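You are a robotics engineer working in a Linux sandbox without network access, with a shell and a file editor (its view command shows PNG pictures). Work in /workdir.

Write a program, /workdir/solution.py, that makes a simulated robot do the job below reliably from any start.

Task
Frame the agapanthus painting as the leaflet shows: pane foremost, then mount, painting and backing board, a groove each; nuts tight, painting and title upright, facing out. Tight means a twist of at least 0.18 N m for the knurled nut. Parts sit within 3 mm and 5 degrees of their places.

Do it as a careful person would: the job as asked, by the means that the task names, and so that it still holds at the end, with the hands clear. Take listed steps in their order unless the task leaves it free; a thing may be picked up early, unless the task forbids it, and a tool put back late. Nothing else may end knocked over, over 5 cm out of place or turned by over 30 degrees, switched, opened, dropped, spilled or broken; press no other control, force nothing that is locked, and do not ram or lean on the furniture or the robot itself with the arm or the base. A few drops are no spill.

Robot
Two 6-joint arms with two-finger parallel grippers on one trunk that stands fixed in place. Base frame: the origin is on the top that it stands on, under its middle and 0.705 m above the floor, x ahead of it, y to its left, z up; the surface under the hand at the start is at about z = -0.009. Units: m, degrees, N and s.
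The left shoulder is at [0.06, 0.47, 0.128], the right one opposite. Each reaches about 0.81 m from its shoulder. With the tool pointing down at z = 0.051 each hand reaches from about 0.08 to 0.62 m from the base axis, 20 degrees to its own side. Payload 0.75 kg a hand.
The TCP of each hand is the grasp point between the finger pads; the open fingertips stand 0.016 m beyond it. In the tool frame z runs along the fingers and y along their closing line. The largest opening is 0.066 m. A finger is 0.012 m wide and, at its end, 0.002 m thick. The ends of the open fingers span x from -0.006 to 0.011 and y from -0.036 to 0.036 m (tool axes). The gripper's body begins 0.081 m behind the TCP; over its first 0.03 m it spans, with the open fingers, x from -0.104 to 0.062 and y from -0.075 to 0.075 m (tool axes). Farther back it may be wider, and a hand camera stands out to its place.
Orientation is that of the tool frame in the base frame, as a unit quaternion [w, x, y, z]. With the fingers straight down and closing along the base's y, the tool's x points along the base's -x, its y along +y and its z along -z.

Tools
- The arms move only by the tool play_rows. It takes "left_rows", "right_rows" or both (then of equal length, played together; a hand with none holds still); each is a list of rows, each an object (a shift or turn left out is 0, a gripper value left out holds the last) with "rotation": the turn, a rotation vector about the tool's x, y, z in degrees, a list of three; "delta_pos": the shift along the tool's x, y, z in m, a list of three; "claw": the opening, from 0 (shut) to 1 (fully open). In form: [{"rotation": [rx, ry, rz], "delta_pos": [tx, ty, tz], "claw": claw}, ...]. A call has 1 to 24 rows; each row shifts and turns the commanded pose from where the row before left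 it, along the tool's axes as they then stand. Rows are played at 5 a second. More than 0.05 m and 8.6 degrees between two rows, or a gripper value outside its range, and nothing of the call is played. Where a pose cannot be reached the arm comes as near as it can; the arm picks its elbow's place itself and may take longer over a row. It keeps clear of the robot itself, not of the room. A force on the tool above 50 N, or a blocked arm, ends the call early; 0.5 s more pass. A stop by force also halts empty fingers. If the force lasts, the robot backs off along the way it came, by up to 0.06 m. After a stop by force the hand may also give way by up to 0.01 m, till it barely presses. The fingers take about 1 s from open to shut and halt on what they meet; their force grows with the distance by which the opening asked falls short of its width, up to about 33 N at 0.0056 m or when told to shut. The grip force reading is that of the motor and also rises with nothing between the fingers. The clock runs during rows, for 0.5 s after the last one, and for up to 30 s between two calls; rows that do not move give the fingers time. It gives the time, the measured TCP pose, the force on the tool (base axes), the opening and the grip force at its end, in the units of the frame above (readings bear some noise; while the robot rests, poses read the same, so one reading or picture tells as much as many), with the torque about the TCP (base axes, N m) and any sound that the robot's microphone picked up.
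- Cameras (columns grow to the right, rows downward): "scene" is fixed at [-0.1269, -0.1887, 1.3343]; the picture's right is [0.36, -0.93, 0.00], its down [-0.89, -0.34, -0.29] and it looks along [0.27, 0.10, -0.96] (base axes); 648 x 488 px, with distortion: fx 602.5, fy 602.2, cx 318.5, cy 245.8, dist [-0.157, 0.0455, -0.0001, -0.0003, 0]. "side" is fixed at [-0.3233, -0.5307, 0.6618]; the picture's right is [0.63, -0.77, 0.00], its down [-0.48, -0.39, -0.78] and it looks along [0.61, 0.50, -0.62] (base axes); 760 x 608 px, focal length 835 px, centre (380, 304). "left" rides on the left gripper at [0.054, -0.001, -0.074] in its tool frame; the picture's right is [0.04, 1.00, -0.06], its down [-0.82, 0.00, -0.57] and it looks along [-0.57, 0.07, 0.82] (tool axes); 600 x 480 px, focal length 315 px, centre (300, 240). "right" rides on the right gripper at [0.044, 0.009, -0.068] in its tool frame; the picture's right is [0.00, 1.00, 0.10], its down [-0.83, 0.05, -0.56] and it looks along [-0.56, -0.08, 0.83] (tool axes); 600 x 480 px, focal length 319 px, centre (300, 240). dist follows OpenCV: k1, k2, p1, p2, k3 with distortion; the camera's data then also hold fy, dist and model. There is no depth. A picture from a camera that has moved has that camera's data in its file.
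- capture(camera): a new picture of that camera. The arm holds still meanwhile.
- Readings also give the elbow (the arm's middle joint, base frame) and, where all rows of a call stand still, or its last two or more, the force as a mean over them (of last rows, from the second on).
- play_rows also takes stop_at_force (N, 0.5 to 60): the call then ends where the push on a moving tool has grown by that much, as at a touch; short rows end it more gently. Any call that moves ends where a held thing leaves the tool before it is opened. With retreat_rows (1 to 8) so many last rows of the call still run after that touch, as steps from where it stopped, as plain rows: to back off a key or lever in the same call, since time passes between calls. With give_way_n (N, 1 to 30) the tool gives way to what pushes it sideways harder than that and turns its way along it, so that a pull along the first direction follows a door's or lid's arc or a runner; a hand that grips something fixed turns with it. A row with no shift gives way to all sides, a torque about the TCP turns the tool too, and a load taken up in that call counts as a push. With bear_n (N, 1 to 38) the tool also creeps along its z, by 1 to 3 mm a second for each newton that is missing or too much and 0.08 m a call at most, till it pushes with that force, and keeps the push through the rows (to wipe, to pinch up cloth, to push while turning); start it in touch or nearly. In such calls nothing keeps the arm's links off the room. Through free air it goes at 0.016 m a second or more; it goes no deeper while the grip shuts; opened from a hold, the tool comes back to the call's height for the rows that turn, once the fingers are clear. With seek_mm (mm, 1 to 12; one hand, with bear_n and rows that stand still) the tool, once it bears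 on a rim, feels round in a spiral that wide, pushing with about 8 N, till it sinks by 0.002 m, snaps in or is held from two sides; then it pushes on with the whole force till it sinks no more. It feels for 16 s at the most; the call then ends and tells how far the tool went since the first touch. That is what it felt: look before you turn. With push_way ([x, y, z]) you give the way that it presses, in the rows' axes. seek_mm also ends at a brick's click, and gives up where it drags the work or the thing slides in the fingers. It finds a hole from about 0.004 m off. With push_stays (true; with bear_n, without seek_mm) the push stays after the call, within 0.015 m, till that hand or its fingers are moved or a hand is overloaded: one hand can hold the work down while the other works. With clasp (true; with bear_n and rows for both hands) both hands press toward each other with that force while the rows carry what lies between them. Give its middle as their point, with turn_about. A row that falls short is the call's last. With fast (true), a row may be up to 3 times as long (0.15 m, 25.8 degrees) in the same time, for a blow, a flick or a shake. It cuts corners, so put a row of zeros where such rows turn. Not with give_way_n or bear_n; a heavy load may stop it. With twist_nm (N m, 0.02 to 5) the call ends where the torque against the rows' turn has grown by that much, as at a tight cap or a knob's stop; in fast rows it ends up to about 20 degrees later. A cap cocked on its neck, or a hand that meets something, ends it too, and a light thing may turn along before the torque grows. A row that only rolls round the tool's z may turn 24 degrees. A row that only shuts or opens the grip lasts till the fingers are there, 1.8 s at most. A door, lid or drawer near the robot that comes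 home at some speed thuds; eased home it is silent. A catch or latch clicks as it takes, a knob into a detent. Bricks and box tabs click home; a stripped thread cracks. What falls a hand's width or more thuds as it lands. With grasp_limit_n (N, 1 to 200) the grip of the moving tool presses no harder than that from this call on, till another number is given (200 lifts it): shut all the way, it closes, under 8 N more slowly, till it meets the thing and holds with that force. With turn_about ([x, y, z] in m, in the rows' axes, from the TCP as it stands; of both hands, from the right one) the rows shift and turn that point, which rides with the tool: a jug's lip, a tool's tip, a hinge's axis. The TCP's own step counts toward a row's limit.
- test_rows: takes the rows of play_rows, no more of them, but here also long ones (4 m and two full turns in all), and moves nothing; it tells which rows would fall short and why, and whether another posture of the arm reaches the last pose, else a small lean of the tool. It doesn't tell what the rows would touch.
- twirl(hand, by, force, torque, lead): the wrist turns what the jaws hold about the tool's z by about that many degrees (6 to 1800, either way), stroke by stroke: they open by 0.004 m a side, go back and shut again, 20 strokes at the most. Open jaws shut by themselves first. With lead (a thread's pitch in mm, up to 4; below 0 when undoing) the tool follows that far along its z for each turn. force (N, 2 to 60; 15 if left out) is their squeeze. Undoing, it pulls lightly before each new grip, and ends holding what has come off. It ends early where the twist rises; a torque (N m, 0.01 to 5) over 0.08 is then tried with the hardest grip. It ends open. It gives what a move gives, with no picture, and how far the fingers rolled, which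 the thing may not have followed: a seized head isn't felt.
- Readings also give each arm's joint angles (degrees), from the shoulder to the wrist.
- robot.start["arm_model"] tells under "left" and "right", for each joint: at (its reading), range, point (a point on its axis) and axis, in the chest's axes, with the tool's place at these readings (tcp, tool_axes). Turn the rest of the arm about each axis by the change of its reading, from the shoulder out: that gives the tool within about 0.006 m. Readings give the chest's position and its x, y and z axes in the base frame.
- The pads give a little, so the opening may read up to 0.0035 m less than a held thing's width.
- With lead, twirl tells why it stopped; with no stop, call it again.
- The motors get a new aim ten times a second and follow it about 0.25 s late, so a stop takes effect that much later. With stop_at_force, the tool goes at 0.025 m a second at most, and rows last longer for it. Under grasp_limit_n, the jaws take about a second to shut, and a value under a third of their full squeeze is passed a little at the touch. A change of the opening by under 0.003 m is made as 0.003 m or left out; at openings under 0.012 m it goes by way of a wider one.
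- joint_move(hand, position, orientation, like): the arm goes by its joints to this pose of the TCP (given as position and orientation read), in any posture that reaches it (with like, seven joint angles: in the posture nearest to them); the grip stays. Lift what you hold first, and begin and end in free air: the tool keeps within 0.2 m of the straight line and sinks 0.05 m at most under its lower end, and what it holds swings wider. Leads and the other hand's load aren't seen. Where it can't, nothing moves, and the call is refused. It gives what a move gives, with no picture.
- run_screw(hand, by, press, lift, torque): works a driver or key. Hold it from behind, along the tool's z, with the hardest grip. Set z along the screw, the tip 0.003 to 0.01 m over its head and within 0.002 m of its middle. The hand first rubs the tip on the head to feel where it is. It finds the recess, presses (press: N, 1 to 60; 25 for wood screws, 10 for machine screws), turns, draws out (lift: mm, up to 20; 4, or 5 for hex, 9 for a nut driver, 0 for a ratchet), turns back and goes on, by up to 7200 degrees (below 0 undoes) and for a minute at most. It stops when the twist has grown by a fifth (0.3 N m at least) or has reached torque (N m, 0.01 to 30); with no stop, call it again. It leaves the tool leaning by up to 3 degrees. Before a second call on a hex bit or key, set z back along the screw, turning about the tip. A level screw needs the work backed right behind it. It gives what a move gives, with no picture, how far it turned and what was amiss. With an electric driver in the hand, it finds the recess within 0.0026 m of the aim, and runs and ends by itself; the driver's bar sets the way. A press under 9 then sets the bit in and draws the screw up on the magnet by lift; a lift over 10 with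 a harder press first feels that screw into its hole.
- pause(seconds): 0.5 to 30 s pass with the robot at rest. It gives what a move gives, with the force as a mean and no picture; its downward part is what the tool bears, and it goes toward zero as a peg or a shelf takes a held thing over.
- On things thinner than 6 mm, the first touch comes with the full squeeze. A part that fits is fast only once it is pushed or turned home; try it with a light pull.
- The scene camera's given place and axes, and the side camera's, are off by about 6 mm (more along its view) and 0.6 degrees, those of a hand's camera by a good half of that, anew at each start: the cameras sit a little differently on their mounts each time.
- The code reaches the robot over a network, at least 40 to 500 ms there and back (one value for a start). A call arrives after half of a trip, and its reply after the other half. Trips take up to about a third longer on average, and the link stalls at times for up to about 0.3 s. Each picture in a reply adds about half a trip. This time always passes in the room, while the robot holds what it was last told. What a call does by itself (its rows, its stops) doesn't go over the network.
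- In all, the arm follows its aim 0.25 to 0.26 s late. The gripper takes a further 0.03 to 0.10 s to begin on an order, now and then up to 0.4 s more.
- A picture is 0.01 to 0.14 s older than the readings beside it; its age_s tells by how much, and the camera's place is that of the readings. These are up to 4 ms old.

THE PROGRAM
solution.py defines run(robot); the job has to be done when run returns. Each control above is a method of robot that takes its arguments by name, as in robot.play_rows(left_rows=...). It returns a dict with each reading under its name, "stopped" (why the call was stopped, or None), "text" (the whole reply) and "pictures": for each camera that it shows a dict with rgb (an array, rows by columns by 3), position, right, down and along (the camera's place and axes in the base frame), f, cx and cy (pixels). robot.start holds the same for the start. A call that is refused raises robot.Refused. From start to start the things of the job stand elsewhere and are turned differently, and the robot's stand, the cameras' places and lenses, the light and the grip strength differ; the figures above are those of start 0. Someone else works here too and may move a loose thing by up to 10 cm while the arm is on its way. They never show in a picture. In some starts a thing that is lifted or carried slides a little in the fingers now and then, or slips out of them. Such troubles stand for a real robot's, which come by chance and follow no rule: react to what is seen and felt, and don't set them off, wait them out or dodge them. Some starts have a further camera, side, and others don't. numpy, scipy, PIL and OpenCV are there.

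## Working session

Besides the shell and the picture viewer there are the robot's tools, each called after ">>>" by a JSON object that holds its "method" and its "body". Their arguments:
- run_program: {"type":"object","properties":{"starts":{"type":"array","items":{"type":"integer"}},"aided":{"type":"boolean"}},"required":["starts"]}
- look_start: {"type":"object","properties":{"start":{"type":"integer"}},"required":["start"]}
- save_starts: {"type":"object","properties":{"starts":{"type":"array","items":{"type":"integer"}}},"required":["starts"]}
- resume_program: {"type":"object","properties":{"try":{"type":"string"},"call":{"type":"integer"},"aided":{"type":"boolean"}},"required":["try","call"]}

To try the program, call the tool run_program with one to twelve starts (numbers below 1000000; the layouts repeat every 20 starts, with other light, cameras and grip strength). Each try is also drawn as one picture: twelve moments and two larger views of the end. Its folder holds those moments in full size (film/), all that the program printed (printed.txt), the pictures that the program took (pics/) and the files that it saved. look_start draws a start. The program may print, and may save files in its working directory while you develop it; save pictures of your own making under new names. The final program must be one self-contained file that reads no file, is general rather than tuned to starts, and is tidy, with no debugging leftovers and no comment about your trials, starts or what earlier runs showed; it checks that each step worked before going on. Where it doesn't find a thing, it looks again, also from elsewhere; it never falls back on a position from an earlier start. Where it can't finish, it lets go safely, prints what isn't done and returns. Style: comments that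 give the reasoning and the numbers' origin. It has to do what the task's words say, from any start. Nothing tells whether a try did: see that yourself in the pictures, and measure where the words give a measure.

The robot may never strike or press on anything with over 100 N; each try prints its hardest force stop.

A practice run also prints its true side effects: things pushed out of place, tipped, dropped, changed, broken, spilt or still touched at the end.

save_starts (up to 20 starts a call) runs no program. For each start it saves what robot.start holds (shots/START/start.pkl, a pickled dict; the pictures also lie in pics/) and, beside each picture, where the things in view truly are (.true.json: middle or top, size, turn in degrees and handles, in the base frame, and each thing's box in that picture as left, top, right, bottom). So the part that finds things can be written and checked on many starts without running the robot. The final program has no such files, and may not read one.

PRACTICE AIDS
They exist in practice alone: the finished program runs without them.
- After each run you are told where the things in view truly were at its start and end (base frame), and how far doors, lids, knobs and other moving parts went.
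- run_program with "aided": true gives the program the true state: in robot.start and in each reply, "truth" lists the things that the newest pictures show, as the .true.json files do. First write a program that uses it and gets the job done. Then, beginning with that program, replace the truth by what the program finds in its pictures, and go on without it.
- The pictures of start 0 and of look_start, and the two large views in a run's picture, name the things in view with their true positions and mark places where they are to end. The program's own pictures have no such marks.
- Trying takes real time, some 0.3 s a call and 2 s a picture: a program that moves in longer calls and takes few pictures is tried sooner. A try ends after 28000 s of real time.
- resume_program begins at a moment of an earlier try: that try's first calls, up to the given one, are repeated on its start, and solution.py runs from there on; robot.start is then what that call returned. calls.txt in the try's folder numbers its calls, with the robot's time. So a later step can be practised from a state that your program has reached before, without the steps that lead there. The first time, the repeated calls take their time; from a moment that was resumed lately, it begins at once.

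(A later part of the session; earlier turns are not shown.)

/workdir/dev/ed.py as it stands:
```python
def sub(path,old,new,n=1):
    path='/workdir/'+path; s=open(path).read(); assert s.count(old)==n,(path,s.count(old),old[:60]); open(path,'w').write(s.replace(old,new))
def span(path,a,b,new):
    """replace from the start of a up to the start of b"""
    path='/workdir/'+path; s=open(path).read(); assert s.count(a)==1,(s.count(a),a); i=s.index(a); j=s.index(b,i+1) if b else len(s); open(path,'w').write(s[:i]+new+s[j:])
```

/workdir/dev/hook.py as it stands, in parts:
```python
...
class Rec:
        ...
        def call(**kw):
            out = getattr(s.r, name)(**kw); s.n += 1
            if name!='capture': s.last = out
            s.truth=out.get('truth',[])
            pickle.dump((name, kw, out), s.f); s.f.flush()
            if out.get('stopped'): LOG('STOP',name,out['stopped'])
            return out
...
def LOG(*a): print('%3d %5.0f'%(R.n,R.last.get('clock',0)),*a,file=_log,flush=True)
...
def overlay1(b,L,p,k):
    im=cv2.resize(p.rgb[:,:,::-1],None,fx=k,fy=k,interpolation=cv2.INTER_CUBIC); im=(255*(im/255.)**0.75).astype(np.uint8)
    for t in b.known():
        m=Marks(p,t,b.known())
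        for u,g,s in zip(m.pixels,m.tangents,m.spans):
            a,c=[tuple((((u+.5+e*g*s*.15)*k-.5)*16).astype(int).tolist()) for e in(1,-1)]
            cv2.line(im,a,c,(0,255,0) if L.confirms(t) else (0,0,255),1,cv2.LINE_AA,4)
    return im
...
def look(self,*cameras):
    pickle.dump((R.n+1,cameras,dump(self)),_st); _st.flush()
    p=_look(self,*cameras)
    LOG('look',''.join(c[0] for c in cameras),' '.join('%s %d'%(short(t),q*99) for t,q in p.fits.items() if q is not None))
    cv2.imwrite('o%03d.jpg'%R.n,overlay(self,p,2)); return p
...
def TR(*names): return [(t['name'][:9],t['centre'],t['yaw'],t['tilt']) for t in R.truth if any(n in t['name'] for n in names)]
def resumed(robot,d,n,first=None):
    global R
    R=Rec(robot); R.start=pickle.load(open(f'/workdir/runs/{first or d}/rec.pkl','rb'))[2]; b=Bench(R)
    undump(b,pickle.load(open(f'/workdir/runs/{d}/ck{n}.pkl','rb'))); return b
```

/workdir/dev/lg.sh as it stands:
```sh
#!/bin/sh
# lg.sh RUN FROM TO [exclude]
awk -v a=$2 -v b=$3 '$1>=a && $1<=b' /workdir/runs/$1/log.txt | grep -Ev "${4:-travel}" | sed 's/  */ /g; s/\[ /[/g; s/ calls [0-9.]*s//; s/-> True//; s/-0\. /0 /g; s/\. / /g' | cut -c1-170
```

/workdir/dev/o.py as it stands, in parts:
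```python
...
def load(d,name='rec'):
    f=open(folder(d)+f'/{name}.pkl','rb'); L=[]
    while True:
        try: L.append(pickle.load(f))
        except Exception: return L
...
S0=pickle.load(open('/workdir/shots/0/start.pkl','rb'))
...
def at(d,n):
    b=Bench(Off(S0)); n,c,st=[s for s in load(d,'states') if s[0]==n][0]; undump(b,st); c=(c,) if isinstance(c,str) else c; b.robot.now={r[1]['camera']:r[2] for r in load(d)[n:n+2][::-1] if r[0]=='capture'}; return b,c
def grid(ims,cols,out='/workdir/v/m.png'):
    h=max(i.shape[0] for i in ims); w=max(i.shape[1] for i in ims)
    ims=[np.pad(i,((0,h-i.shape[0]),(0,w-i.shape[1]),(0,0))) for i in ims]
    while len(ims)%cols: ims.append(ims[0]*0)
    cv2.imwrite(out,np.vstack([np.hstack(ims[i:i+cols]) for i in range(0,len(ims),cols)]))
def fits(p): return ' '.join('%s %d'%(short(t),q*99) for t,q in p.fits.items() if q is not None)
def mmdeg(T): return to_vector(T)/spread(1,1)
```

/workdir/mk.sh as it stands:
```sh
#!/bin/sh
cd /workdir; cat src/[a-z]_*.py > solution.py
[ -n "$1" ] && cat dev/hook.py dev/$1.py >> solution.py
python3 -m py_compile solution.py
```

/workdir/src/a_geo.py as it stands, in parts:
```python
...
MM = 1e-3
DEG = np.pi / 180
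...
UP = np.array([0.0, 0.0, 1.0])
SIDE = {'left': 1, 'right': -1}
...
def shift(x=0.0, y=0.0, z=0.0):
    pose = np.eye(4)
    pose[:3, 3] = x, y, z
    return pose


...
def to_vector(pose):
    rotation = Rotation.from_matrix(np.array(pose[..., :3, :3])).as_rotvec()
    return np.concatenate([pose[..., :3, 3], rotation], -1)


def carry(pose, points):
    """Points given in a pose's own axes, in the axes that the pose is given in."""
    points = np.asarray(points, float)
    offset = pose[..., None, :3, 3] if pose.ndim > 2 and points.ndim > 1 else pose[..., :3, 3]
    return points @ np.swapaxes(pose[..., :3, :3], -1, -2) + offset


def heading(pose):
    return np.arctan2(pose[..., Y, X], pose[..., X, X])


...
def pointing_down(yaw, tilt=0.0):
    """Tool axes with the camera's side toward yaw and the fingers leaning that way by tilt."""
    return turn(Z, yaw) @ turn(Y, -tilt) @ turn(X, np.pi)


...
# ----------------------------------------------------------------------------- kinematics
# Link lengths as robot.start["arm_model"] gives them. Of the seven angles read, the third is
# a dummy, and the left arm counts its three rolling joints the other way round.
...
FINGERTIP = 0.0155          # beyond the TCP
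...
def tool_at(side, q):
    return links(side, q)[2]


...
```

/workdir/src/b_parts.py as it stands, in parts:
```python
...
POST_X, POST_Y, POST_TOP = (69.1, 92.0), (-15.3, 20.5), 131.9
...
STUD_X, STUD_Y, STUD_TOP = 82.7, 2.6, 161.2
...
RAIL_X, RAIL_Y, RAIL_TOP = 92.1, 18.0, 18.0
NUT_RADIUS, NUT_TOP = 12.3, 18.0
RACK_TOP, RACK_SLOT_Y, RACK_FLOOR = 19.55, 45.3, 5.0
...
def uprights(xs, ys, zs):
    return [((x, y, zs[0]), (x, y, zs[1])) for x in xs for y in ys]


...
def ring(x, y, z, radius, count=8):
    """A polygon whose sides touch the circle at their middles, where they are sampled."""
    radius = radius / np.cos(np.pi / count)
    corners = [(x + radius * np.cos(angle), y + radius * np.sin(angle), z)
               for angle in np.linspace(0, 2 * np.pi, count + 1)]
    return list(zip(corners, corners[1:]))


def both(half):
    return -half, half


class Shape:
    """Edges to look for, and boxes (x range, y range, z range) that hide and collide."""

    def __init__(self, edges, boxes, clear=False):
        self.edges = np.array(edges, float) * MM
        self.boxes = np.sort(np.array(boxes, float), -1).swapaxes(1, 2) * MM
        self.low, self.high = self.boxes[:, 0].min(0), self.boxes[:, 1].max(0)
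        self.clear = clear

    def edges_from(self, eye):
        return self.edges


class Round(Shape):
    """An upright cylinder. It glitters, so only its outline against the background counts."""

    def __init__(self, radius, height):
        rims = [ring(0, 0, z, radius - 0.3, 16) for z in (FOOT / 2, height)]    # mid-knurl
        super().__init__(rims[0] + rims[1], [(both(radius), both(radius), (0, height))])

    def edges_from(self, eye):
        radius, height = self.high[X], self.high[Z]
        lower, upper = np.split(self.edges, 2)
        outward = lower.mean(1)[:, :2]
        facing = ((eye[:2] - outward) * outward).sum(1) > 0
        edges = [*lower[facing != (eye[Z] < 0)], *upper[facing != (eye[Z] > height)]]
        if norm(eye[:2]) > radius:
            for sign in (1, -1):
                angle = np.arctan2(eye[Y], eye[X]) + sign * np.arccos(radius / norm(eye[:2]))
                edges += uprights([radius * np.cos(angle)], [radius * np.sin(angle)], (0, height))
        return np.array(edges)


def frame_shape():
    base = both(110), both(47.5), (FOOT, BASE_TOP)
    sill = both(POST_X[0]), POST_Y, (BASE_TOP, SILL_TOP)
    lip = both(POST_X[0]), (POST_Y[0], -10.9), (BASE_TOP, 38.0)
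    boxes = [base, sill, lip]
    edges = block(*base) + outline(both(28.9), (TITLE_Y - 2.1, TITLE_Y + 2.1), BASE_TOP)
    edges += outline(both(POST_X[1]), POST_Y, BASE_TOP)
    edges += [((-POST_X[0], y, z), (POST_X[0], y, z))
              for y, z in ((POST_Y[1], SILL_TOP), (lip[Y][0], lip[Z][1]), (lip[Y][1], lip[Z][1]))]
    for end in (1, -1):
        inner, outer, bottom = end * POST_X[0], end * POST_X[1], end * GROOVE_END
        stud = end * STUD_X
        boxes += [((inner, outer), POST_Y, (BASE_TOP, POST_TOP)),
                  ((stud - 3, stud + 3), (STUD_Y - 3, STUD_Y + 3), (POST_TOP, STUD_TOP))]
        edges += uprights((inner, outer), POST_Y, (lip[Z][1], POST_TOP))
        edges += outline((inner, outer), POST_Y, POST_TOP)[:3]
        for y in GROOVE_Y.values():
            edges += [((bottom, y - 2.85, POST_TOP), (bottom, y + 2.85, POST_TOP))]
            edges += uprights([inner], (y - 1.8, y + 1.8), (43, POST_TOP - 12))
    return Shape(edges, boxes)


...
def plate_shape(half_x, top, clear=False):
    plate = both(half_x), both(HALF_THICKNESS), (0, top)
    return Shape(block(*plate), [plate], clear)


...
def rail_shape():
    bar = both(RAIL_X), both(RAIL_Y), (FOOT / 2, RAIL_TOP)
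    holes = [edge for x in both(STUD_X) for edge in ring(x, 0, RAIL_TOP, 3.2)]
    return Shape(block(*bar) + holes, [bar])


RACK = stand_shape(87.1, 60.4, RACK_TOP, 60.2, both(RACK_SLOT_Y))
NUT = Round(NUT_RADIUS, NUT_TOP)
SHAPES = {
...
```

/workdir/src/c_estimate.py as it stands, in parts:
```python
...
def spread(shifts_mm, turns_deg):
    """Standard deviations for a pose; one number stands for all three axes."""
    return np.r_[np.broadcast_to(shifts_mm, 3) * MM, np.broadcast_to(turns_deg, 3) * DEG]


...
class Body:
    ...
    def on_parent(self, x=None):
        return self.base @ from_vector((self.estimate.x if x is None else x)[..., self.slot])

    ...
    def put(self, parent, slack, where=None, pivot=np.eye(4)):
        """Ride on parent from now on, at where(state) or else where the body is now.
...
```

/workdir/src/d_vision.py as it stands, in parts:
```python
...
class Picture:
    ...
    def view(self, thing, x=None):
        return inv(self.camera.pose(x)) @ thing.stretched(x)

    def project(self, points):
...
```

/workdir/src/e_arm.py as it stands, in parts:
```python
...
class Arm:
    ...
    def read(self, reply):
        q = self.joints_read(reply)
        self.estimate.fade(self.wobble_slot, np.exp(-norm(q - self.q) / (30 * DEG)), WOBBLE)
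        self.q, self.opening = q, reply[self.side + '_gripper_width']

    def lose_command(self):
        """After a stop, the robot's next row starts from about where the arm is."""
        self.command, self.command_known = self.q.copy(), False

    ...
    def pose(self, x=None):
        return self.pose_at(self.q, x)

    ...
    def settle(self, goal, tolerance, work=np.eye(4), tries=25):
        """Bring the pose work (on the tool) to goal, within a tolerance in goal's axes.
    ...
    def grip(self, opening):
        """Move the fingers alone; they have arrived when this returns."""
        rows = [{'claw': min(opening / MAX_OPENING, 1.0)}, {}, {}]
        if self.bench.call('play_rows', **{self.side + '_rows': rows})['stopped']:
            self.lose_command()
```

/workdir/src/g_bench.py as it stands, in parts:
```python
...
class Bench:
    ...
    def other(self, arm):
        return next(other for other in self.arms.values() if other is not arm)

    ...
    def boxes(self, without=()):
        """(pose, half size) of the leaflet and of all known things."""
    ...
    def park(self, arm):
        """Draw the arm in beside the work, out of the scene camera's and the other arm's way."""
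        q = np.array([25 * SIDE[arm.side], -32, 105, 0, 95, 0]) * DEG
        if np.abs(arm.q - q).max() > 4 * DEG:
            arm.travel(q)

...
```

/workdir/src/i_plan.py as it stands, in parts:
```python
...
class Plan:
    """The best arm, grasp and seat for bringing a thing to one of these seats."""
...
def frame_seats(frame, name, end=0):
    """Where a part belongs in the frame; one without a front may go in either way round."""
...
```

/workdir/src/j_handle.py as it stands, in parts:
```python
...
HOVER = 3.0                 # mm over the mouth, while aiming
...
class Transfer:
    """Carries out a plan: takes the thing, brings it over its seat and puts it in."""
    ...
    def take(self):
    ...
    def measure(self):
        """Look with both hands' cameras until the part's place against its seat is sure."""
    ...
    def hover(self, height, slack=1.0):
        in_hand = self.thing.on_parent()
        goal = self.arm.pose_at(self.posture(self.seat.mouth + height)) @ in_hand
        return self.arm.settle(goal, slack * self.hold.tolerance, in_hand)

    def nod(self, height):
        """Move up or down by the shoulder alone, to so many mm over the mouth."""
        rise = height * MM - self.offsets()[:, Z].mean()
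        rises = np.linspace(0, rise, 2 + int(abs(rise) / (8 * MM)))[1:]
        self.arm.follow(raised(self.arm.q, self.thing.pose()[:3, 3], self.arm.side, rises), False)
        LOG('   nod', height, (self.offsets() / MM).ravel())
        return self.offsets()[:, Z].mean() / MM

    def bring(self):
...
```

View /workdir/v/m.png

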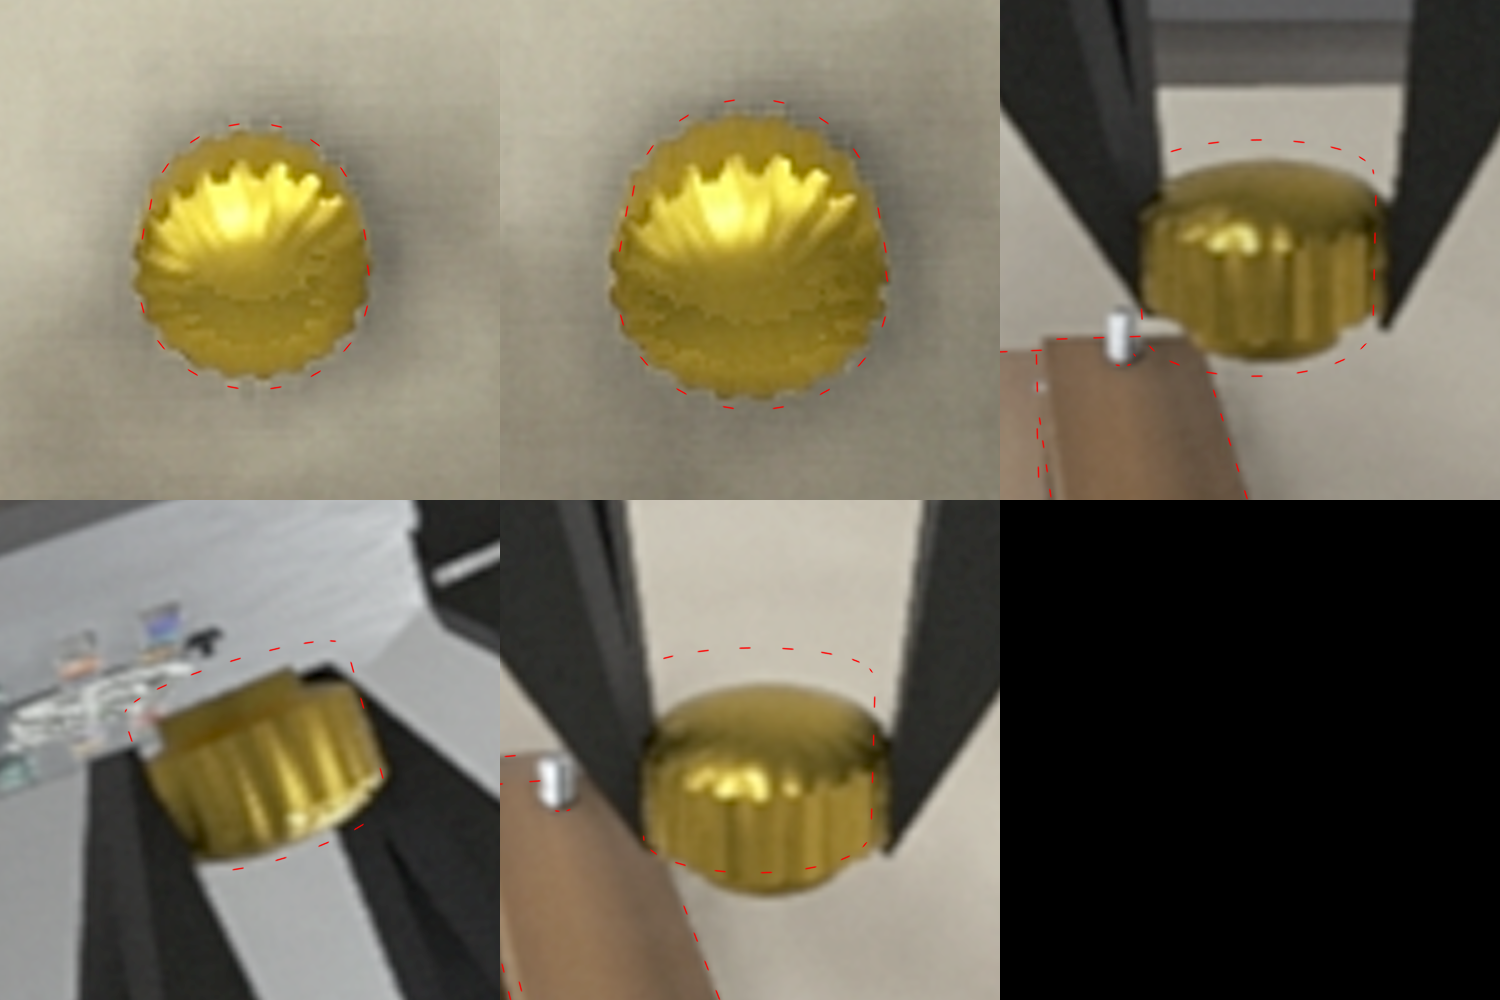

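```bash
cd /workdir && python3 - <<'E'
import sys; sys.path.insert(0,'dev')
from ed import *
B='src/b_parts.py'
span(B,"class Shape:","def frame_shape",'''class Shape:
    """Edges to look for, boxes (x range, y range, z range) that hide and collide, and upright
    cylinders (x, y, radius, z range), whose edges depend on where they are seen from."""

    def __init__(self, edges, boxes, cylinders=(), clear=False):
        self.edges = np.array(edges, float) * MM
        self.boxes = np.sort(np.array(boxes, float), -1).swapaxes(1, 2) * MM
        self.low, self.high = self.boxes[:, 0].min(0), self.boxes[:, 1].max(0)
        self.cylinders, self.clear = cylinders, clear

    def edges_from(self, eye):
        sides = []
        for (x, y, radius, zs), sign in itertools.product(self.cylinders, (1, -1)):
            way = eye[:2] / MM - (x, y)
            angle = np.arctan2(way[Y], way[X]) + sign * np.arccos(min(radius / norm(way), 1))
            sides += uprights([x + radius * np.cos(angle)], [y + radius * np.sin(angle)], zs)
        return np.vstack([self.edges, np.reshape(sides, (-1, 2, 3)) * MM])


class NutShape(Shape):
    """A knurled head on a collar. It glitters, so only its outline counts."""

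    HEIGHTS, RADII = (0.2, 2.9, 3.0, 15.0, NUT_TOP), (8.1, 8.1, 12.2, 12.2, 8.7)

    def __init__(self):
        rims = [edge for z, radius in zip(self.HEIGHTS, self.RADII)
                for edge in ring(0, 0, z, radius, 16)]
        super().__init__(rims, [(both(NUT_RADIUS), both(NUT_RADIUS), (0, NUT_TOP))],
                         [(0, 0, NUT_RADIUS, self.HEIGHTS[2:4])])

    def edges_from(self, eye):
        edges = super().edges_from(eye)
        ways = edges.mean(1) - eye
        steps = np.linspace(-25, 25, 100)[:, None, None]
        passed = edges.mean(1) / MM + steps * ways / norm(ways, axis=1, keepdims=True)
        radii = np.interp(passed[..., Z], self.HEIGHTS, self.RADII, 0, 0)
        return edges[(norm(passed[..., :2], axis=2) > radii - 0.1).all(0)]


''')
sub(B,"((stud - 3, stud + 3), (STUD_Y - 3, STUD_Y + 3), (POST_TOP, STUD_TOP))]","((stud - 2, stud + 2), (STUD_Y - 2, STUD_Y + 2), (POST_TOP, STUD_TOP))]")
sub(B,"    return Shape(edges, boxes)\n","    return Shape(edges, boxes, [(x, STUD_Y, 2.6, (POST_TOP, STUD_TOP - 1)) for x in both(STUD_X)])\n")
sub(B,"[plate], clear)","[plate], clear=clear)")
sub(B,"NUT = Round(NUT_RADIUS, NUT_TOP)","NUT = NutShape()")
sub(B,"NUT_RADIUS, NUT_TOP = 12.3, 18.0","NUT_RADIUS, NUT_TOP = 12.45, 18.0")
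E
cat > /tmp/j.py <<'E'
exec(open('dev/o.py').read())
ims=[]
for d,n in (('017_start34',6),('017_start34',14),('017_start34',19),('018_start34',14),('018_start34',17),('018_start34',20)):
    b,c=at(d,n); t=b.things['first nut']; L=b.look(*c); print(fits(L),mmdeg(t.on_parent()))
    for p in L.pictures:
        u=p.project(carry(p.view(t),[0,0,0.0])).astype(int); ims.append(np.pad(overlay1(b,L,p,4),((250,250),(250,250),(0,0)))[4*u[1]:4*u[1]+500,4*u[0]+25:4*u[0]+475])
grid(ims,4)
E
OMP_NUM_THREADS=1 python3 /tmp/j.py
```

```text
rrck 88 fram 63 hold 96 seco 92 firs 99 [187.65 -55.83   0.     0.    -0.01  -2.46]
fram 88 rrck 95 lrck 69 hold 87 seco 86 rail 82 titl 93 firs 99 [  -1.36    0.2    18.56  -31.42 -176.76    0.17]
fram 89 rrck 78 lrck 82 hold 97 seco 99 moun 94 rail 88 firs 94 titl 62 [  -1.28    0.24   18.49  -31.39 -176.6     0.07]
fram 83 lrck 97 rail 86 firs 86 [  0.89  -0.33  18.6   30.68 173.63   0.61]
fram 92 lrck 92 rail 90 firs 89 [ -1.38  -1.08  17.41  30.65 169.65   2.8 ]
fram 76 lrck 97 rrck 95 seco 99 rail 83 firs 81 [  0.69  -0.34  18.84  30.86 168.32   2.01]
```

View /workdir/v/m.png

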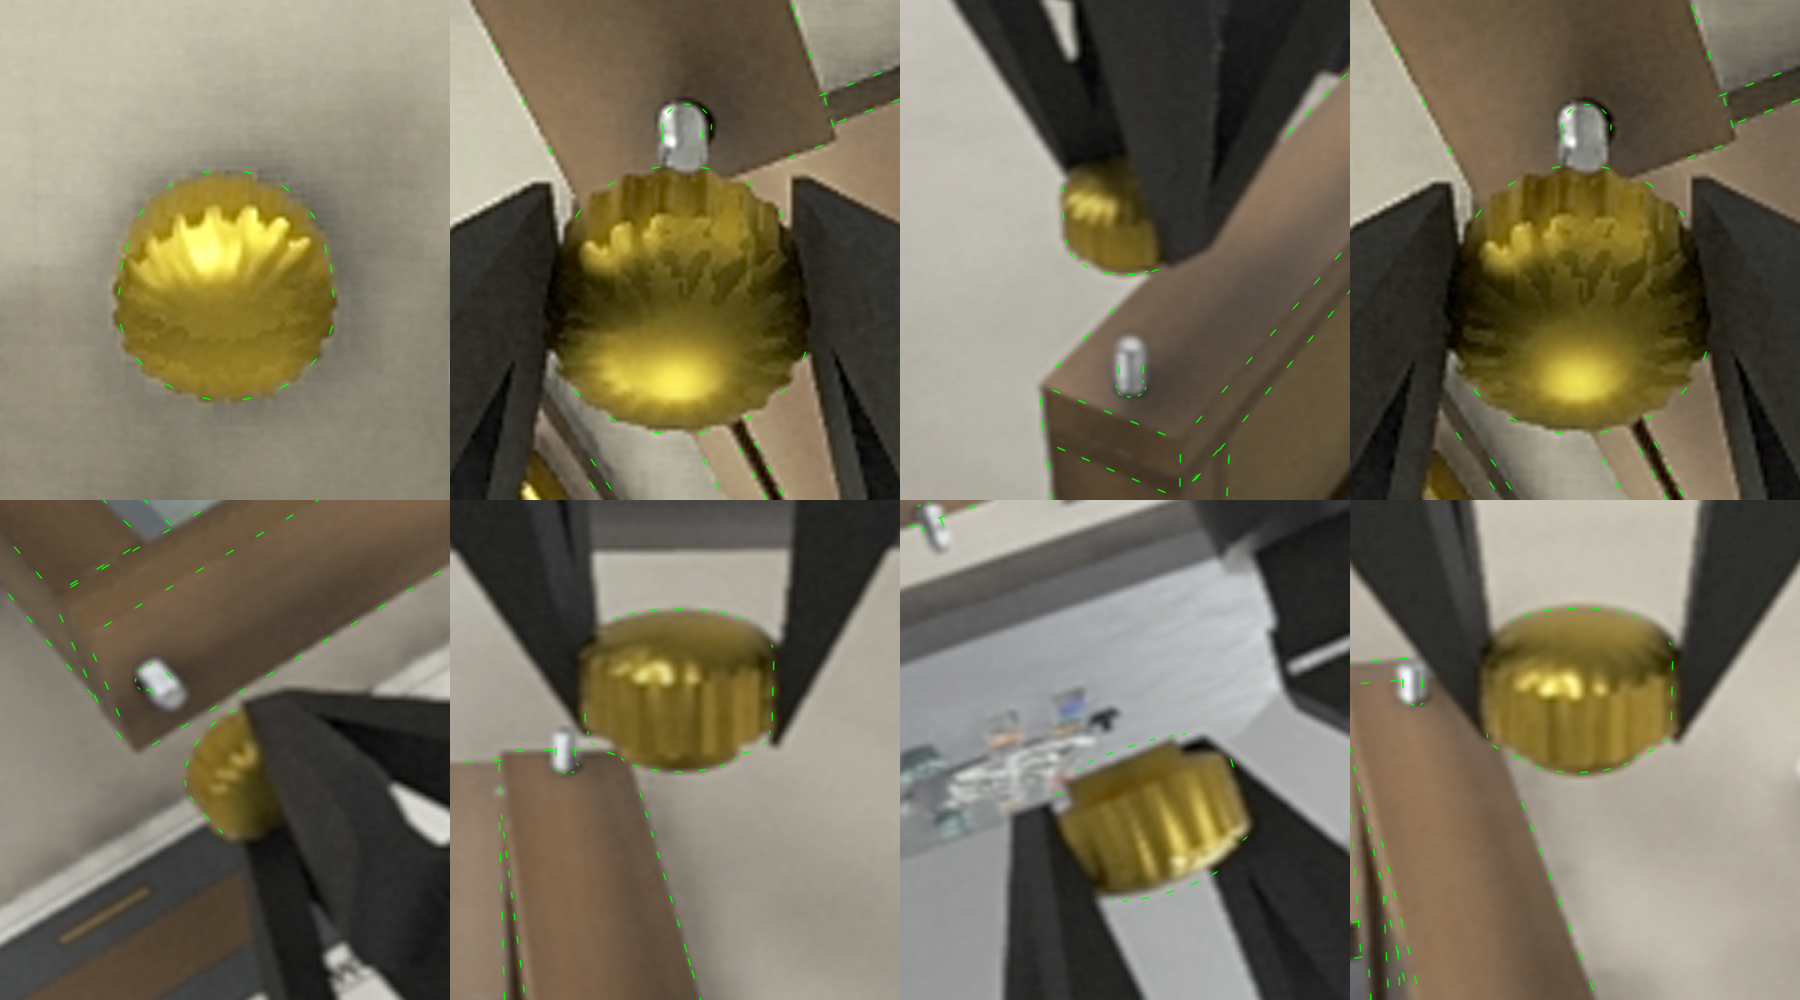

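```bash
cd /workdir && sed -i 's/(x, STUD_Y, 2.6, (POST_TOP/(x, STUD_Y, 2.9, (POST_TOP/; s/ring(x, 0, RAIL_TOP, 3.2)/ring(x, 0, RAIL_TOP, 3.4)/' src/b_parts.py && ./mk.sh t_nut
```

```text
(no output)
```

>>> {"method": "resume_program", "body": {"try": "016_start34", "call": 255, "aided": true}}

```text
start 34: the program ran to its end; ended at 705 s after 45 calls; force stops 0; side effects: frame nut0 is still touched; picture: runs/019_start34/film.png
truly, at the start (base frame, m): standing frame middle [0.276, 0.073, 0.069], turned -89.0 degrees; acrylic pane middle [0.226, 0.274, 0.048], turned -88.0 degrees; blue window mount middle [0.242, -0.155, 0.048], turned -88.0 degrees; agapanthus painting middle [0.314, 0.277, 0.048], turned -88.0 degrees; backing board middle [0.325, -0.152, 0.048], turned -88.0 degrees; top rail middle [0.113, 0.247, 0.005], turned 115.0 degrees; title plate middle [0.181, -0.157, 0.011], turned -88.0 degrees; knurled nut middle [0.183, -0.057, 0.005], turned -166.0 degrees; knurled nut middle [0.371, -0.087, 0.005], turned -15.0 degrees; framing leaflet middle [0.547, 0.074, 0.126], turned -90.0 degrees
truly, at the end (base frame, m): standing frame middle [0.275, 0.072, 0.069], turned -90.0 degrees; acrylic pane middle [0.268, 0.072, 0.073], turned -90.0 degrees; blue window mount middle [0.275, 0.072, 0.073], turned -90.0 degrees; agapanthus painting middle [0.281, 0.072, 0.073], turned -90.0 degrees; backing board middle [0.287, 0.072, 0.073], turned -90.0 degrees; top rail middle [0.278, 0.072, 0.123], turned 90.0 degrees; title plate middle [0.181, -0.157, 0.011], turned -88.0 degrees; knurled nut middle [0.278, -0.004, 0.144], turned -58.0 degrees; knurled nut middle [0.371, -0.087, 0.005], turned -15.0 degrees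; framing leaflet middle [0.547, 0.074, 0.126], turned -90.0 degrees
```

```bash
cd /workdir && sed -n '5,$p' runs/019_start34/log.txt | grep -v travel | cut -c1-700
```

```text
  5   543 settle l [-0.  -0.7 -1.3  0.4 -0.1  0.1] -> True (0 calls 0.0s)
  6   543 look l rrck 85 fram 73 hold 96 seco 99 firs 99
  9   548 settle l [0.3 0.  0.7 0.2 0.2 0. ] -> True (2 calls 0.0s)
 10   549 gripped 0.022 33.6
 16   565 look lr fram 80 rrck 95 lrck 66 hold 78 seco 88 rail 81 titl 93 firs 94
 16   565    ends [-1.5 -0.  20.5 -1.5 -0.  20.5] doubt 0.43 inhand [0.1 0.3 1.1 0.5 0.6 0. ]
 17   568    nod 10 [-0.5  0.5  9.9 -0.5  0.5  9.9]
 17   568 settle l [-0.2  0.6  0.9  0.6  0.6  0.4] -> True (0 calls 0.0s)
 19   571 settle l [-0.3  0.  -1.6  0.3  0.9 -1.7] -> True (2 calls 0.0s)
 21   571 look lr fram 92 rrck 93 hold 86 lrck 69 seco 96 rail 84 titl 93 firs 99
 21   571    ends [-0.2 -0.1  1.4 -0.2 -0.1  1.4] doubt 0.40 inhand [ 0.2  0.1  1.1  0.5  0.7 -0. ]
 24   576 settle l [-0.3 -0.1  0.8  0.4  0.7 -3.4] -> True (3 calls 0.0s)
 25   577    nod -2 [-0.3 -0.1 -3.1 -0.3 -0.1 -3.1]
 27   577 look lr fram 88 rrck 94 hold 87 lrck 66 seco 96 rail 89 titl 89 firs 99
 27   577    ends [-0.3 -0.3 -3.1 -0.3 -0.3 -3.1] doubt 0.38 inhand [ 0.3  0.   1.1  0.4  0.4 -0. ]
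 27   577 [('standing ', [0.276, 0.073, 0.069], -89.0, 0), ('knurled n', [0.28, -0.003, 0.146], 101.0, 0), ('knurled n', [0.371, -0.087, 0.005], -15.0, 0)]
 28   580    nod -5 [ 0.  -0.1 -3.5  0.  -0.1 -3.5]
 30   580 look lr fram 90 rrck 94 hold 87 lrck 69 seco 93 rail 87 titl 84 firs 88
 30   580    ends [-0.1 -0.  -3.5 -0.1 -0.  -3.5] doubt 0.37 inhand [ 0.1  0.1  1.   0.3  0.1 -0. ]
 30   580 [('standing ', [0.276, 0.073, 0.069], -89.0, 0), ('knurled n', [0.28, -0.004, 0.145], 101.0, 0), ('knurled n', [0.371, -0.087, 0.005], -15.0, 0)]
 31   582    nod -8 [ 0.1  0.  -4.9  0.1  0.  -4.9]
 33   582 look lr fram 91 rrck 94 hold 83 lrck 66 seco 96 rail 89 titl 93 firs 99
 33   582    ends [-0.   0.1 -4.8 -0.   0.1 -4.8] doubt 0.36 inhand [ 0.   0.2  1.1  0.2 -0.3 -0. ]
 33   582 [('standing ', [0.276, 0.072, 0.069], -89.0, 0), ('knurled n', [0.28, -0.004, 0.144], 101.0, 0), ('knurled n', [0.371, -0.087, 0.005], -15.0, 0)]
 34   613 STOP twirl the arm has no room for the strokes
 34   613 {'stopped': 'the arm has no room for the strokes', 'clock': 613.4, 'fingers rolled': 152.0, 'strokes': 5, 'pictures': {}}
 34   613 clock: 613.4
left_position: [0.2772, -0.005, 0.1616]
left_orientation: [0.015, 0.954, -0.299, -0.016]
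left_ft_force: [-5.4, 11.9, -4.5]
left_moment: [-0.21, -0.21, 0.05]
left_gripper_width: 0.0211
left_grip_force: 12.6
left_joint angles: [64.5, 35.6, 0.0, 49.9, 2.5, 94.5, -150.1]
left_elbow: [0.1559, 0.269, 0.337]
right_position: [0.3491, -0.129, 0.244]
right_orientation: [-0.581, 0.386, 0.659, 0.281]
right_ft_force: [-9.1, -3.8, -0.3]
right_moment: [-0.07, 0.01, 0.13]
right_gripper_width: 0.066
right_grip_force: 0.2
right_joint angles: [24.0, 20.0, 0.0, 91.9, 77.4, 95.5, 71.1]
right_elbow: [0
 34   613 [-64.5  35.6  49.9  -2.5  94.5 150.1] [  0.3  -1.   29.2 158.4  84.9  -1.3]
 36   613 look lr fram 85 rrck 91 hold 91 lrck 72 seco 99 rail 82 titl 94 firs 88
 36   613 [('standing ', [0.276, 0.072, 0.069], -89.0, 0), ('knurled n', [0.28, -0.004, 0.144], -53.0, 0), ('knurled n', [0.371, -0.087, 0.005], -15.0, 0)] [ 0.   0.1  4.3 -0.1  0.1 -0. ]
 37   639 STOP twirl the arm has no room for the strokes
 37   639 {'stopped': 'the arm has no room for the strokes', 'clock': 639.4, 'fingers rolled': 3.0, 'strokes': 3, 'pictures': {}}
 37   639 clock: 639.4
left_position: [0.2755, -0.0048, 0.1586]
left_orientation: [0.011, 0.865, -0.501, -0.014]
left_ft_force: [2.4, -3.5, 0.7]
left_moment: [0.14, 0.32, 0.05]
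left_gripper_width: 0.0226
left_grip_force: 12.5
left_joint angles: [64.8, 35.9, 0.0, 50.0, 2.0, 94.7, -175.3]
left_elbow: [0.1549, 0.2669, 0.3359]
right_position: [0.3491, -0.129, 0.2441]
right_orientation: [-0.581, 0.385, 0.66, 0.28]
right_ft_force: [-9.3, -4.3, -0.7]
right_moment: [-0.05, -0.02, 0.13]
right_gripper_width: 0.066
right_grip_force: 0.0
right_joint angles: [24.0, 20.0, 0.0, 91.9, 77.4, 95.5, 71.1]
right_elbow: [0.
 37   639 [-64.8  35.9  50.   -2.   94.7 175.2] [  -0.1   -2.3   26.3 -173.5  -47.9    2.2]
 39   639 look lr fram 86 rrck 92 hold 89 lrck 64 seco 99 rail 81 titl 89 firs 92
 39   639 [('standing ', [0.275, 0.072, 0.069], -89.0, 0), ('knurled n', [0.278, -0.004, 0.144], -54.0, 0), ('knurled n', [0.371, -0.087, 0.005], -15.0, 0)] [ 0.2 -0.1  4.  -0.1  0.1  0. ]
 40   667 STOP twirl the arm has no room for the strokes
 40   667 {'stopped': 'the arm has no room for the strokes', 'clock': 667.0, 'fingers rolled': 3.0, 'strokes': 3, 'pictures': {}}
 40   667 clock: 667.0
left_position: [0.2749, -0.0037, 0.1582]
left_orientation: [0.008, 0.87, -0.492, -0.014]
left_ft_force: [-1.3, 6.1, 0.9]
left_moment: [-0.31, -0.08, 0.04]
left_gripper_width: 0.0226
left_grip_force: 12.6
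left_joint angles: [65.0, 35.9, 0.0, 50.1, 1.7, 94.9, -173.9]
left_elbow: [0.1549, 0.2669, 0.3359]
right_position: [0.3492, -0.129, 0.2441]
right_orientation: [-0.581, 0.386, 0.659, 0.281]
right_ft_force: [-8.7, -5.0, 0.0]
right_moment: [-0.06, -0.04, 0.09]
right_gripper_width: 0.066
right_grip_force: 0.1
right_joint angles: [24.0, 20.0, 0.0, 91.9, 77.4, 95.5, 71.1]
right_elbow: [
 40   667 [-65.   35.8  50.1  -1.7  94.9 173.9] [  -1.5   -1.4   26.2 -172.4  -50.3    2.8]
 42   667 look lr fram 87 rrck 90 hold 91 lrck 64 seco 93 rail 81 titl 91 firs 92
 42   667 [('standing ', [0.275, 0.072, 0.069], -90.0, 0), ('knurled n', [0.278, -0.004, 0.144], -56.0, 0), ('knurled n', [0.371, -0.087, 0.005], -15.0, 0)] [-0.   0.1  4.1 -0.2  0.1 -0. ]
 43   704 STOP twirl the arm has no room for the strokes
 43   704 {'stopped': 'the arm has no room for the strokes', 'clock': 704.1, 'fingers rolled': 3.0, 'strokes': 3, 'pictures': {}}
 43   704 clock: 704.1
left_position: [0.2744, -0.0038, 0.1588]
left_orientation: [0.006, 0.864, -0.504, -0.014]
left_ft_force: [3.2, -2.7, 1.7]
left_moment: [0.13, 0.1, 0.01]
left_gripper_width: 0.0226
left_grip_force: 12.1
left_joint angles: [65.1, 35.9, 0.0, 49.9, 1.5, 95.1, -175.4]
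left_elbow: [0.1539, 0.2671, 0.3361]
right_position: [0.3492, -0.1289, 0.2441]
right_orientation: [-0.581, 0.385, 0.66, 0.28]
right_ft_force: [-8.5, -3.9, -0.9]
right_moment: [-0.08, -0.04, 0.14]
right_gripper_width: 0.066
right_grip_force: 0.0
right_joint angles: [24.0, 20.0, 0.0, 91.9, 77.4, 95.5, 71.1]
right_elbow: [0.
 43   704 [-65.1  35.9  49.9  -1.5  95.1 175.3] [  -1.4   -1.9   26.8 -173.   -48.     2.9]
 45   704 look lr fram 89 rrck 93 hold 90 lrck 69 seco 99 rail 85 firs 93 titl 93
 45   704 [('standing ', [0.275, 0.072, 0.069], -90.0, 0), ('knurled n', [0.278, -0.004, 0.144], -58.0, 0), ('knurled n', [0.371, -0.087, 0.005], -15.0, 0)] [ 0.3 -0.2  3.9  0.2  0.3  0. ]
```

```bash
cd /workdir && OMP_NUM_THREADS=1 python3 - <<'E'
exec(open('dev/o.py').read())
L=load('019_start34')
for n in (24,25,28,31,34): print(n,L[n][0],L[n][2]['left_joint angles'],L[n][2]['left_ft_force'],L[n][2]['left_position'])
t=L[34][2]['text']; print(t[t.index('chest axes'):][:600])
print([j['range'] for j in S0['arm_model']['left']['joints']] if 'joints' in S0['arm_model']['left'] else S0['arm_model']['left'].keys())
E
```

```text
24 play_rows [64.5, 34.4, 0.0, 51.5, 2.3, 93.0, -49.9] [0.3, -0.7, 3.2] [0.2777, -0.0042, 0.1642]
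25 play_rows [64.5, 35.1, 0.0, 51.5, 2.3, 93.0, -49.9] [-6.6, 14.9, -4.6] [0.2778, -0.0045, 0.1572]
28 play_rows [64.5, 35.1, 0.0, 51.6, 2.3, 92.9, -49.9] [-1.7, 2.0, 2.1] [0.278, -0.0049, 0.1568]
31 play_rows [64.5, 35.3, 0.0, 51.6, 2.3, 92.8, -49.9] [-0.1, -3.8, 10.9] [0.278, -0.0051, 0.1554]
34 twirl [64.5, 35.6, 0.0, 49.9, 2.5, 94.5, -150.1] [-5.4, 11.9, -4.5] [0.2772, -0.005, 0.1616]
chest axes: [[1.0, 0.0, -0.0001], [0.0, 1.0, 0.0], [0.0001, 0.0, 1.0]]
fingers rolled: 152.0
strokes: 5
stopped: the arm has no room for the strokes
dict_keys(['at', 'range', 'point', 'axis', 'slides', 'tcp', 'tool_axes'])
```

```bash
cd /workdir && cat > dev/t_nut.py <<'E'

def run(robot):
    b=resumed(robot,'016_start34',255)
    try:
        n='first nut'; p=Plan(b,b.things[n],frame_seats(b.frame,n,1)); LOG(p.arm.side,p.ease)
        t=Transfer(p); t.take(); t.bring(); t.hover(HOVER,1.5); t.measure(); t.hover(HOVER); a=t.arm
        for d in (-5,-9,-11): t.nod(d); t.measure(); LOG(TR('nut','standing')[:2])
        b.park(b.other(a))
        for by in (360,1800,1800):
            r=b.call('twirl',hand=a.side,by=by,lead=1.0,force=15,torque=.28); LOG(r['text'][r['text'].index('fingers r'):].replace('\n','; '),a.opening); LOG(a.q/DEG,to_vector(inv(t.seat.pose(0))@a.pose())/spread(1,1))
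            a.lose_command(); t.thing.put(b.frame,spread((.5,.5,4),1),lambda x:t.seat.pose(4,x)); b.look(*SIDE); LOG(TR('nut','standing')[:2],to_vector(inv(t.seat.pose())@t.thing.pose())/spread(1,1))
    except Trouble as e: print(e)
E
./mk.sh t_nut
```

```text
(no output)
```

>>> {"method": "resume_program", "body": {"try": "016_start34", "call": 255, "aided": true}}

```text
start 34: the program ran to its end; ended at 698 s after 41 calls; force stops 0; side effects: none; picture: runs/020_start34/film.png
truly, at the start (base frame, m): standing frame middle [0.276, 0.073, 0.069], turned -89.0 degrees; acrylic pane middle [0.226, 0.274, 0.048], turned -88.0 degrees; blue window mount middle [0.242, -0.155, 0.048], turned -88.0 degrees; agapanthus painting middle [0.314, 0.277, 0.048], turned -88.0 degrees; backing board middle [0.325, -0.152, 0.048], turned -88.0 degrees; top rail middle [0.113, 0.247, 0.005], turned 115.0 degrees; title plate middle [0.181, -0.157, 0.011], turned -88.0 degrees; knurled nut middle [0.183, -0.057, 0.005], turned -166.0 degrees; knurled nut middle [0.371, -0.087, 0.005], turned -15.0 degrees; framing leaflet middle [0.547, 0.074, 0.126], turned -90.0 degrees
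truly, at the end (base frame, m): standing frame middle [0.276, 0.073, 0.069], turned -89.0 degrees; acrylic pane middle [0.269, 0.072, 0.073], turned -89.0 degrees; blue window mount middle [0.276, 0.073, 0.073], turned -89.0 degrees; agapanthus painting middle [0.282, 0.072, 0.073], turned -89.0 degrees; top rail middle [0.279, 0.072, 0.123], turned 91.0 degrees; title plate middle [0.181, -0.157, 0.011], turned -88.0 degrees; knurled nut middle [0.28, -0.004, 0.144], turned -30.0 degrees; knurled nut middle [0.371, -0.087, 0.005], turned -15.0 degrees; framing leaflet middle [0.547, 0.074, 0.126], turned -90.0 degrees
```

```bash
cd /workdir && dev/lg.sh 020_start34 22 100 'travel|look'; grep "fingers r" runs/020_start34/log.txt
```

```text
 22 574 nod -5 [-0.1 0.2 -4.9 -0.1 0.2 -4.9]
 24 574 ends [-0.3 0.1 -4.8 -0.3 0.1 -4.8] doubt 0.38 inhand [-0.5 0.1 2 0.8 1.4 -0.3]
 24 574 [('standing ', [0.277, 0.073, 0.069], -89.0, 0), ('knurled n', [0.28, -0.004, 0.144], 116.0, 0)]
 25 576 nod -9 [-0.4 0.2 -4.8 -0.4 0.2 -4.8]
 27 576 ends [-0.5 0.2 -4.7 -0.5 0.2 -4.7] doubt 0.37 inhand [-0.7 0.2 2 1 1.2 -0.4]
 27 576 [('standing ', [0.277, 0.073, 0.069], -89.0, 0), ('knurled n', [0.28, -0.004, 0.144], 115.0, 0)]
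 28 578 nod -11 [-0.5 0.2 -4.7 -0.5 0.2 -4.7]
 30 578 ends [-0.6 0.3 -4.9 -0.6 0.3 -4.9] doubt 0.36 inhand [-0.7 0.3 1.9 1.1 1.2 -0.4]
 30 578 [('standing ', [0.277, 0.073, 0.069], -89.0, 0), ('knurled n', [0.28, -0.004, 0.144], 115.0, 0)]
 33 616 STOP twirl the arm has no room for the strokes
 33 616 fingers rolled: 113.0; strokes: 5; stopped: the arm has no room for the strokes 0.0214
 33 616 [-64.6 35.3 50.7 -2.1 93.7 175.4] [0 -0.5 27.6 -173.4 -48 0.9]
 35 616 [('standing ', [0.277, 0.073, 0.069], -89.0, 0), ('knurled n', [0.28, -0.004, 0.144], 6.0, 0)] [0 0 4.2 0.1 0.2 0 ]
 36 654 STOP twirl the arm has no room for the strokes
 36 654 fingers rolled: 35.0; strokes: 3; stopped: the arm has no room for the strokes 0.0226
 36 654 [-64.7 34.9 50.9 -2.2 93.8 146.7] [-0.8 -2.5 30.2 -156.2 -89.5 0.8]
 38 654 [('standing ', [0.276, 0.073, 0.069], -89.0, 0), ('knurled n', [0.28, -0.004, 0.144], -29.0, 0)] [-0.1 0.1 4.6 0 0 0 ]
 39 698 STOP twirl the force on the tool changed by as much as was asked; the commanded pose is now the measured one
 39 698 fingers rolled: 1.0; strokes: 1 0.066
 39 698 [-65.2 36.3 40.4 -1.4 102.6 175.2] [-0.9 -4.4 72.1 -172.9 -47.5 0.4]
 41 698 [('standing ', [0.276, 0.073, 0.069], -89.0, 0), ('knurled n', [0.28, -0.004, 0.144], -30.0, 0)] [0.1 0.1 4.7 -0.1 0 0 ]
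 33   616 fingers rolled: 113.0; strokes: 5; stopped: the arm has no room for the strokes 0.0214
 36   654 fingers rolled: 35.0; strokes: 3; stopped: the arm has no room for the strokes 0.0226
 39   698 fingers rolled: 1.0; strokes: 1 0.066
```

```bash
cd /workdir && cat > dev/t_nut.py <<'E'

def run(robot):
    b=resumed(robot,'016_start34',255)
    def roll(ang,per=20,**o):
        c=int(abs(ang)/per)+1; q0=a.q[5]
        r=b.call('play_rows',**{a.side+'_rows':[{'rotation':[0,0,ang/c]}]*c+[{}]*3},**o)
        if r['stopped']: a.lose_command()
        else: a.command[5]+=ang*DEG
        LOG('roll %.0f went %.1f lag %.2f tw %.3f open %.1f gf %.0f'%(ang,(a.q[5]-q0)/DEG,(a.q-a.command)[5]/DEG,np.dot(r[a.side+'_moment'],tool_at(a.side,a.q)[:3,2]),a.opening/MM,r[a.side+'_grip_force']),to_vector(inv(t.seat.pose(0))@a.pose())[:3]/MM); return r['stopped']
    def shut(n): b.call('play_rows',**{a.side+'_rows':[{'claw':0},{},{}]},grasp_limit_n=n)
    def see(): t.thing.put(b.frame,spread((.3,.3,1.5),.5)); b.look(a.side); LOG(TR('nut','standing')[:2],to_vector(inv(t.seat.pose())@t.thing.pose())[:3]/MM)
    try:
        n='first nut'; p=Plan(b,b.things[n],frame_seats(b.frame,n,1)); LOG(p.arm.side,p.ease)
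        t=Transfer(p); t.take(); t.bring(); t.hover(HOVER,1.5); t.measure(); t.hover(HOVER); a=t.arm
        for d in (-5,-8): t.nod(d)
        t.measure(); LOG(TR('nut','standing')[:2])
        b.park(b.other(a)); see()
        for i in range(9):
            a.grip(.040); roll(-150-a.q[5]/DEG)
            P=t.thing.pose(); a.settle(shift(*P[:3,3]+UP*(.004+FINGERTIP))@pointing_down(heading(a.pose())),spread((.5,.5,1),(1,1,20)))
            shut(8); s=roll(150-a.q[5]/DEG,twist_nm=.08); see()
            if s: break
        roll(0); roll(10); roll(10); shut(200)
        for i in range(8): roll(.7)
        see(); roll(5); see()
    except Trouble as e: print(e)
E
./mk.sh t_nut
```

```text
(no output)
```

>>> {"method": "resume_program", "body": {"try": "016_start34", "call": 255, "aided": true}}

```text
start 34: the program ran to its end; ended at 723 s after 101 calls; force stops 0; side effects: frame nut0 is still touched; picture: runs/021_start34/film.png
truly, at the start (base frame, m): standing frame middle [0.276, 0.073, 0.069], turned -89.0 degrees; acrylic pane middle [0.226, 0.274, 0.048], turned -88.0 degrees; blue window mount middle [0.242, -0.155, 0.048], turned -88.0 degrees; agapanthus painting middle [0.314, 0.277, 0.048], turned -88.0 degrees; backing board middle [0.325, -0.152, 0.048], turned -88.0 degrees; top rail middle [0.113, 0.247, 0.005], turned 115.0 degrees; title plate middle [0.181, -0.157, 0.011], turned -88.0 degrees; knurled nut middle [0.183, -0.057, 0.005], turned -166.0 degrees; knurled nut middle [0.371, -0.087, 0.005], turned -15.0 degrees; framing leaflet middle [0.547, 0.074, 0.126], turned -90.0 degrees
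truly, at the end (base frame, m): standing frame middle [0.275, 0.072, 0.069], turned -89.0 degrees; acrylic pane middle [0.268, 0.072, 0.073], turned -89.0 degrees; blue window mount middle [0.275, 0.072, 0.073], turned -89.0 degrees; agapanthus painting middle [0.281, 0.072, 0.073], turned -89.0 degrees; top rail middle [0.278, 0.072, 0.123], turned 91.0 degrees; title plate middle [0.181, -0.157, 0.011], turned -88.0 degrees; knurled nut middle [0.279, -0.004, 0.139], turned -16.0 degrees; knurled nut middle [0.371, -0.087, 0.005], turned -15.0 degrees; framing leaflet middle [0.547, 0.074, 0.126], turned -90.0 degrees
```

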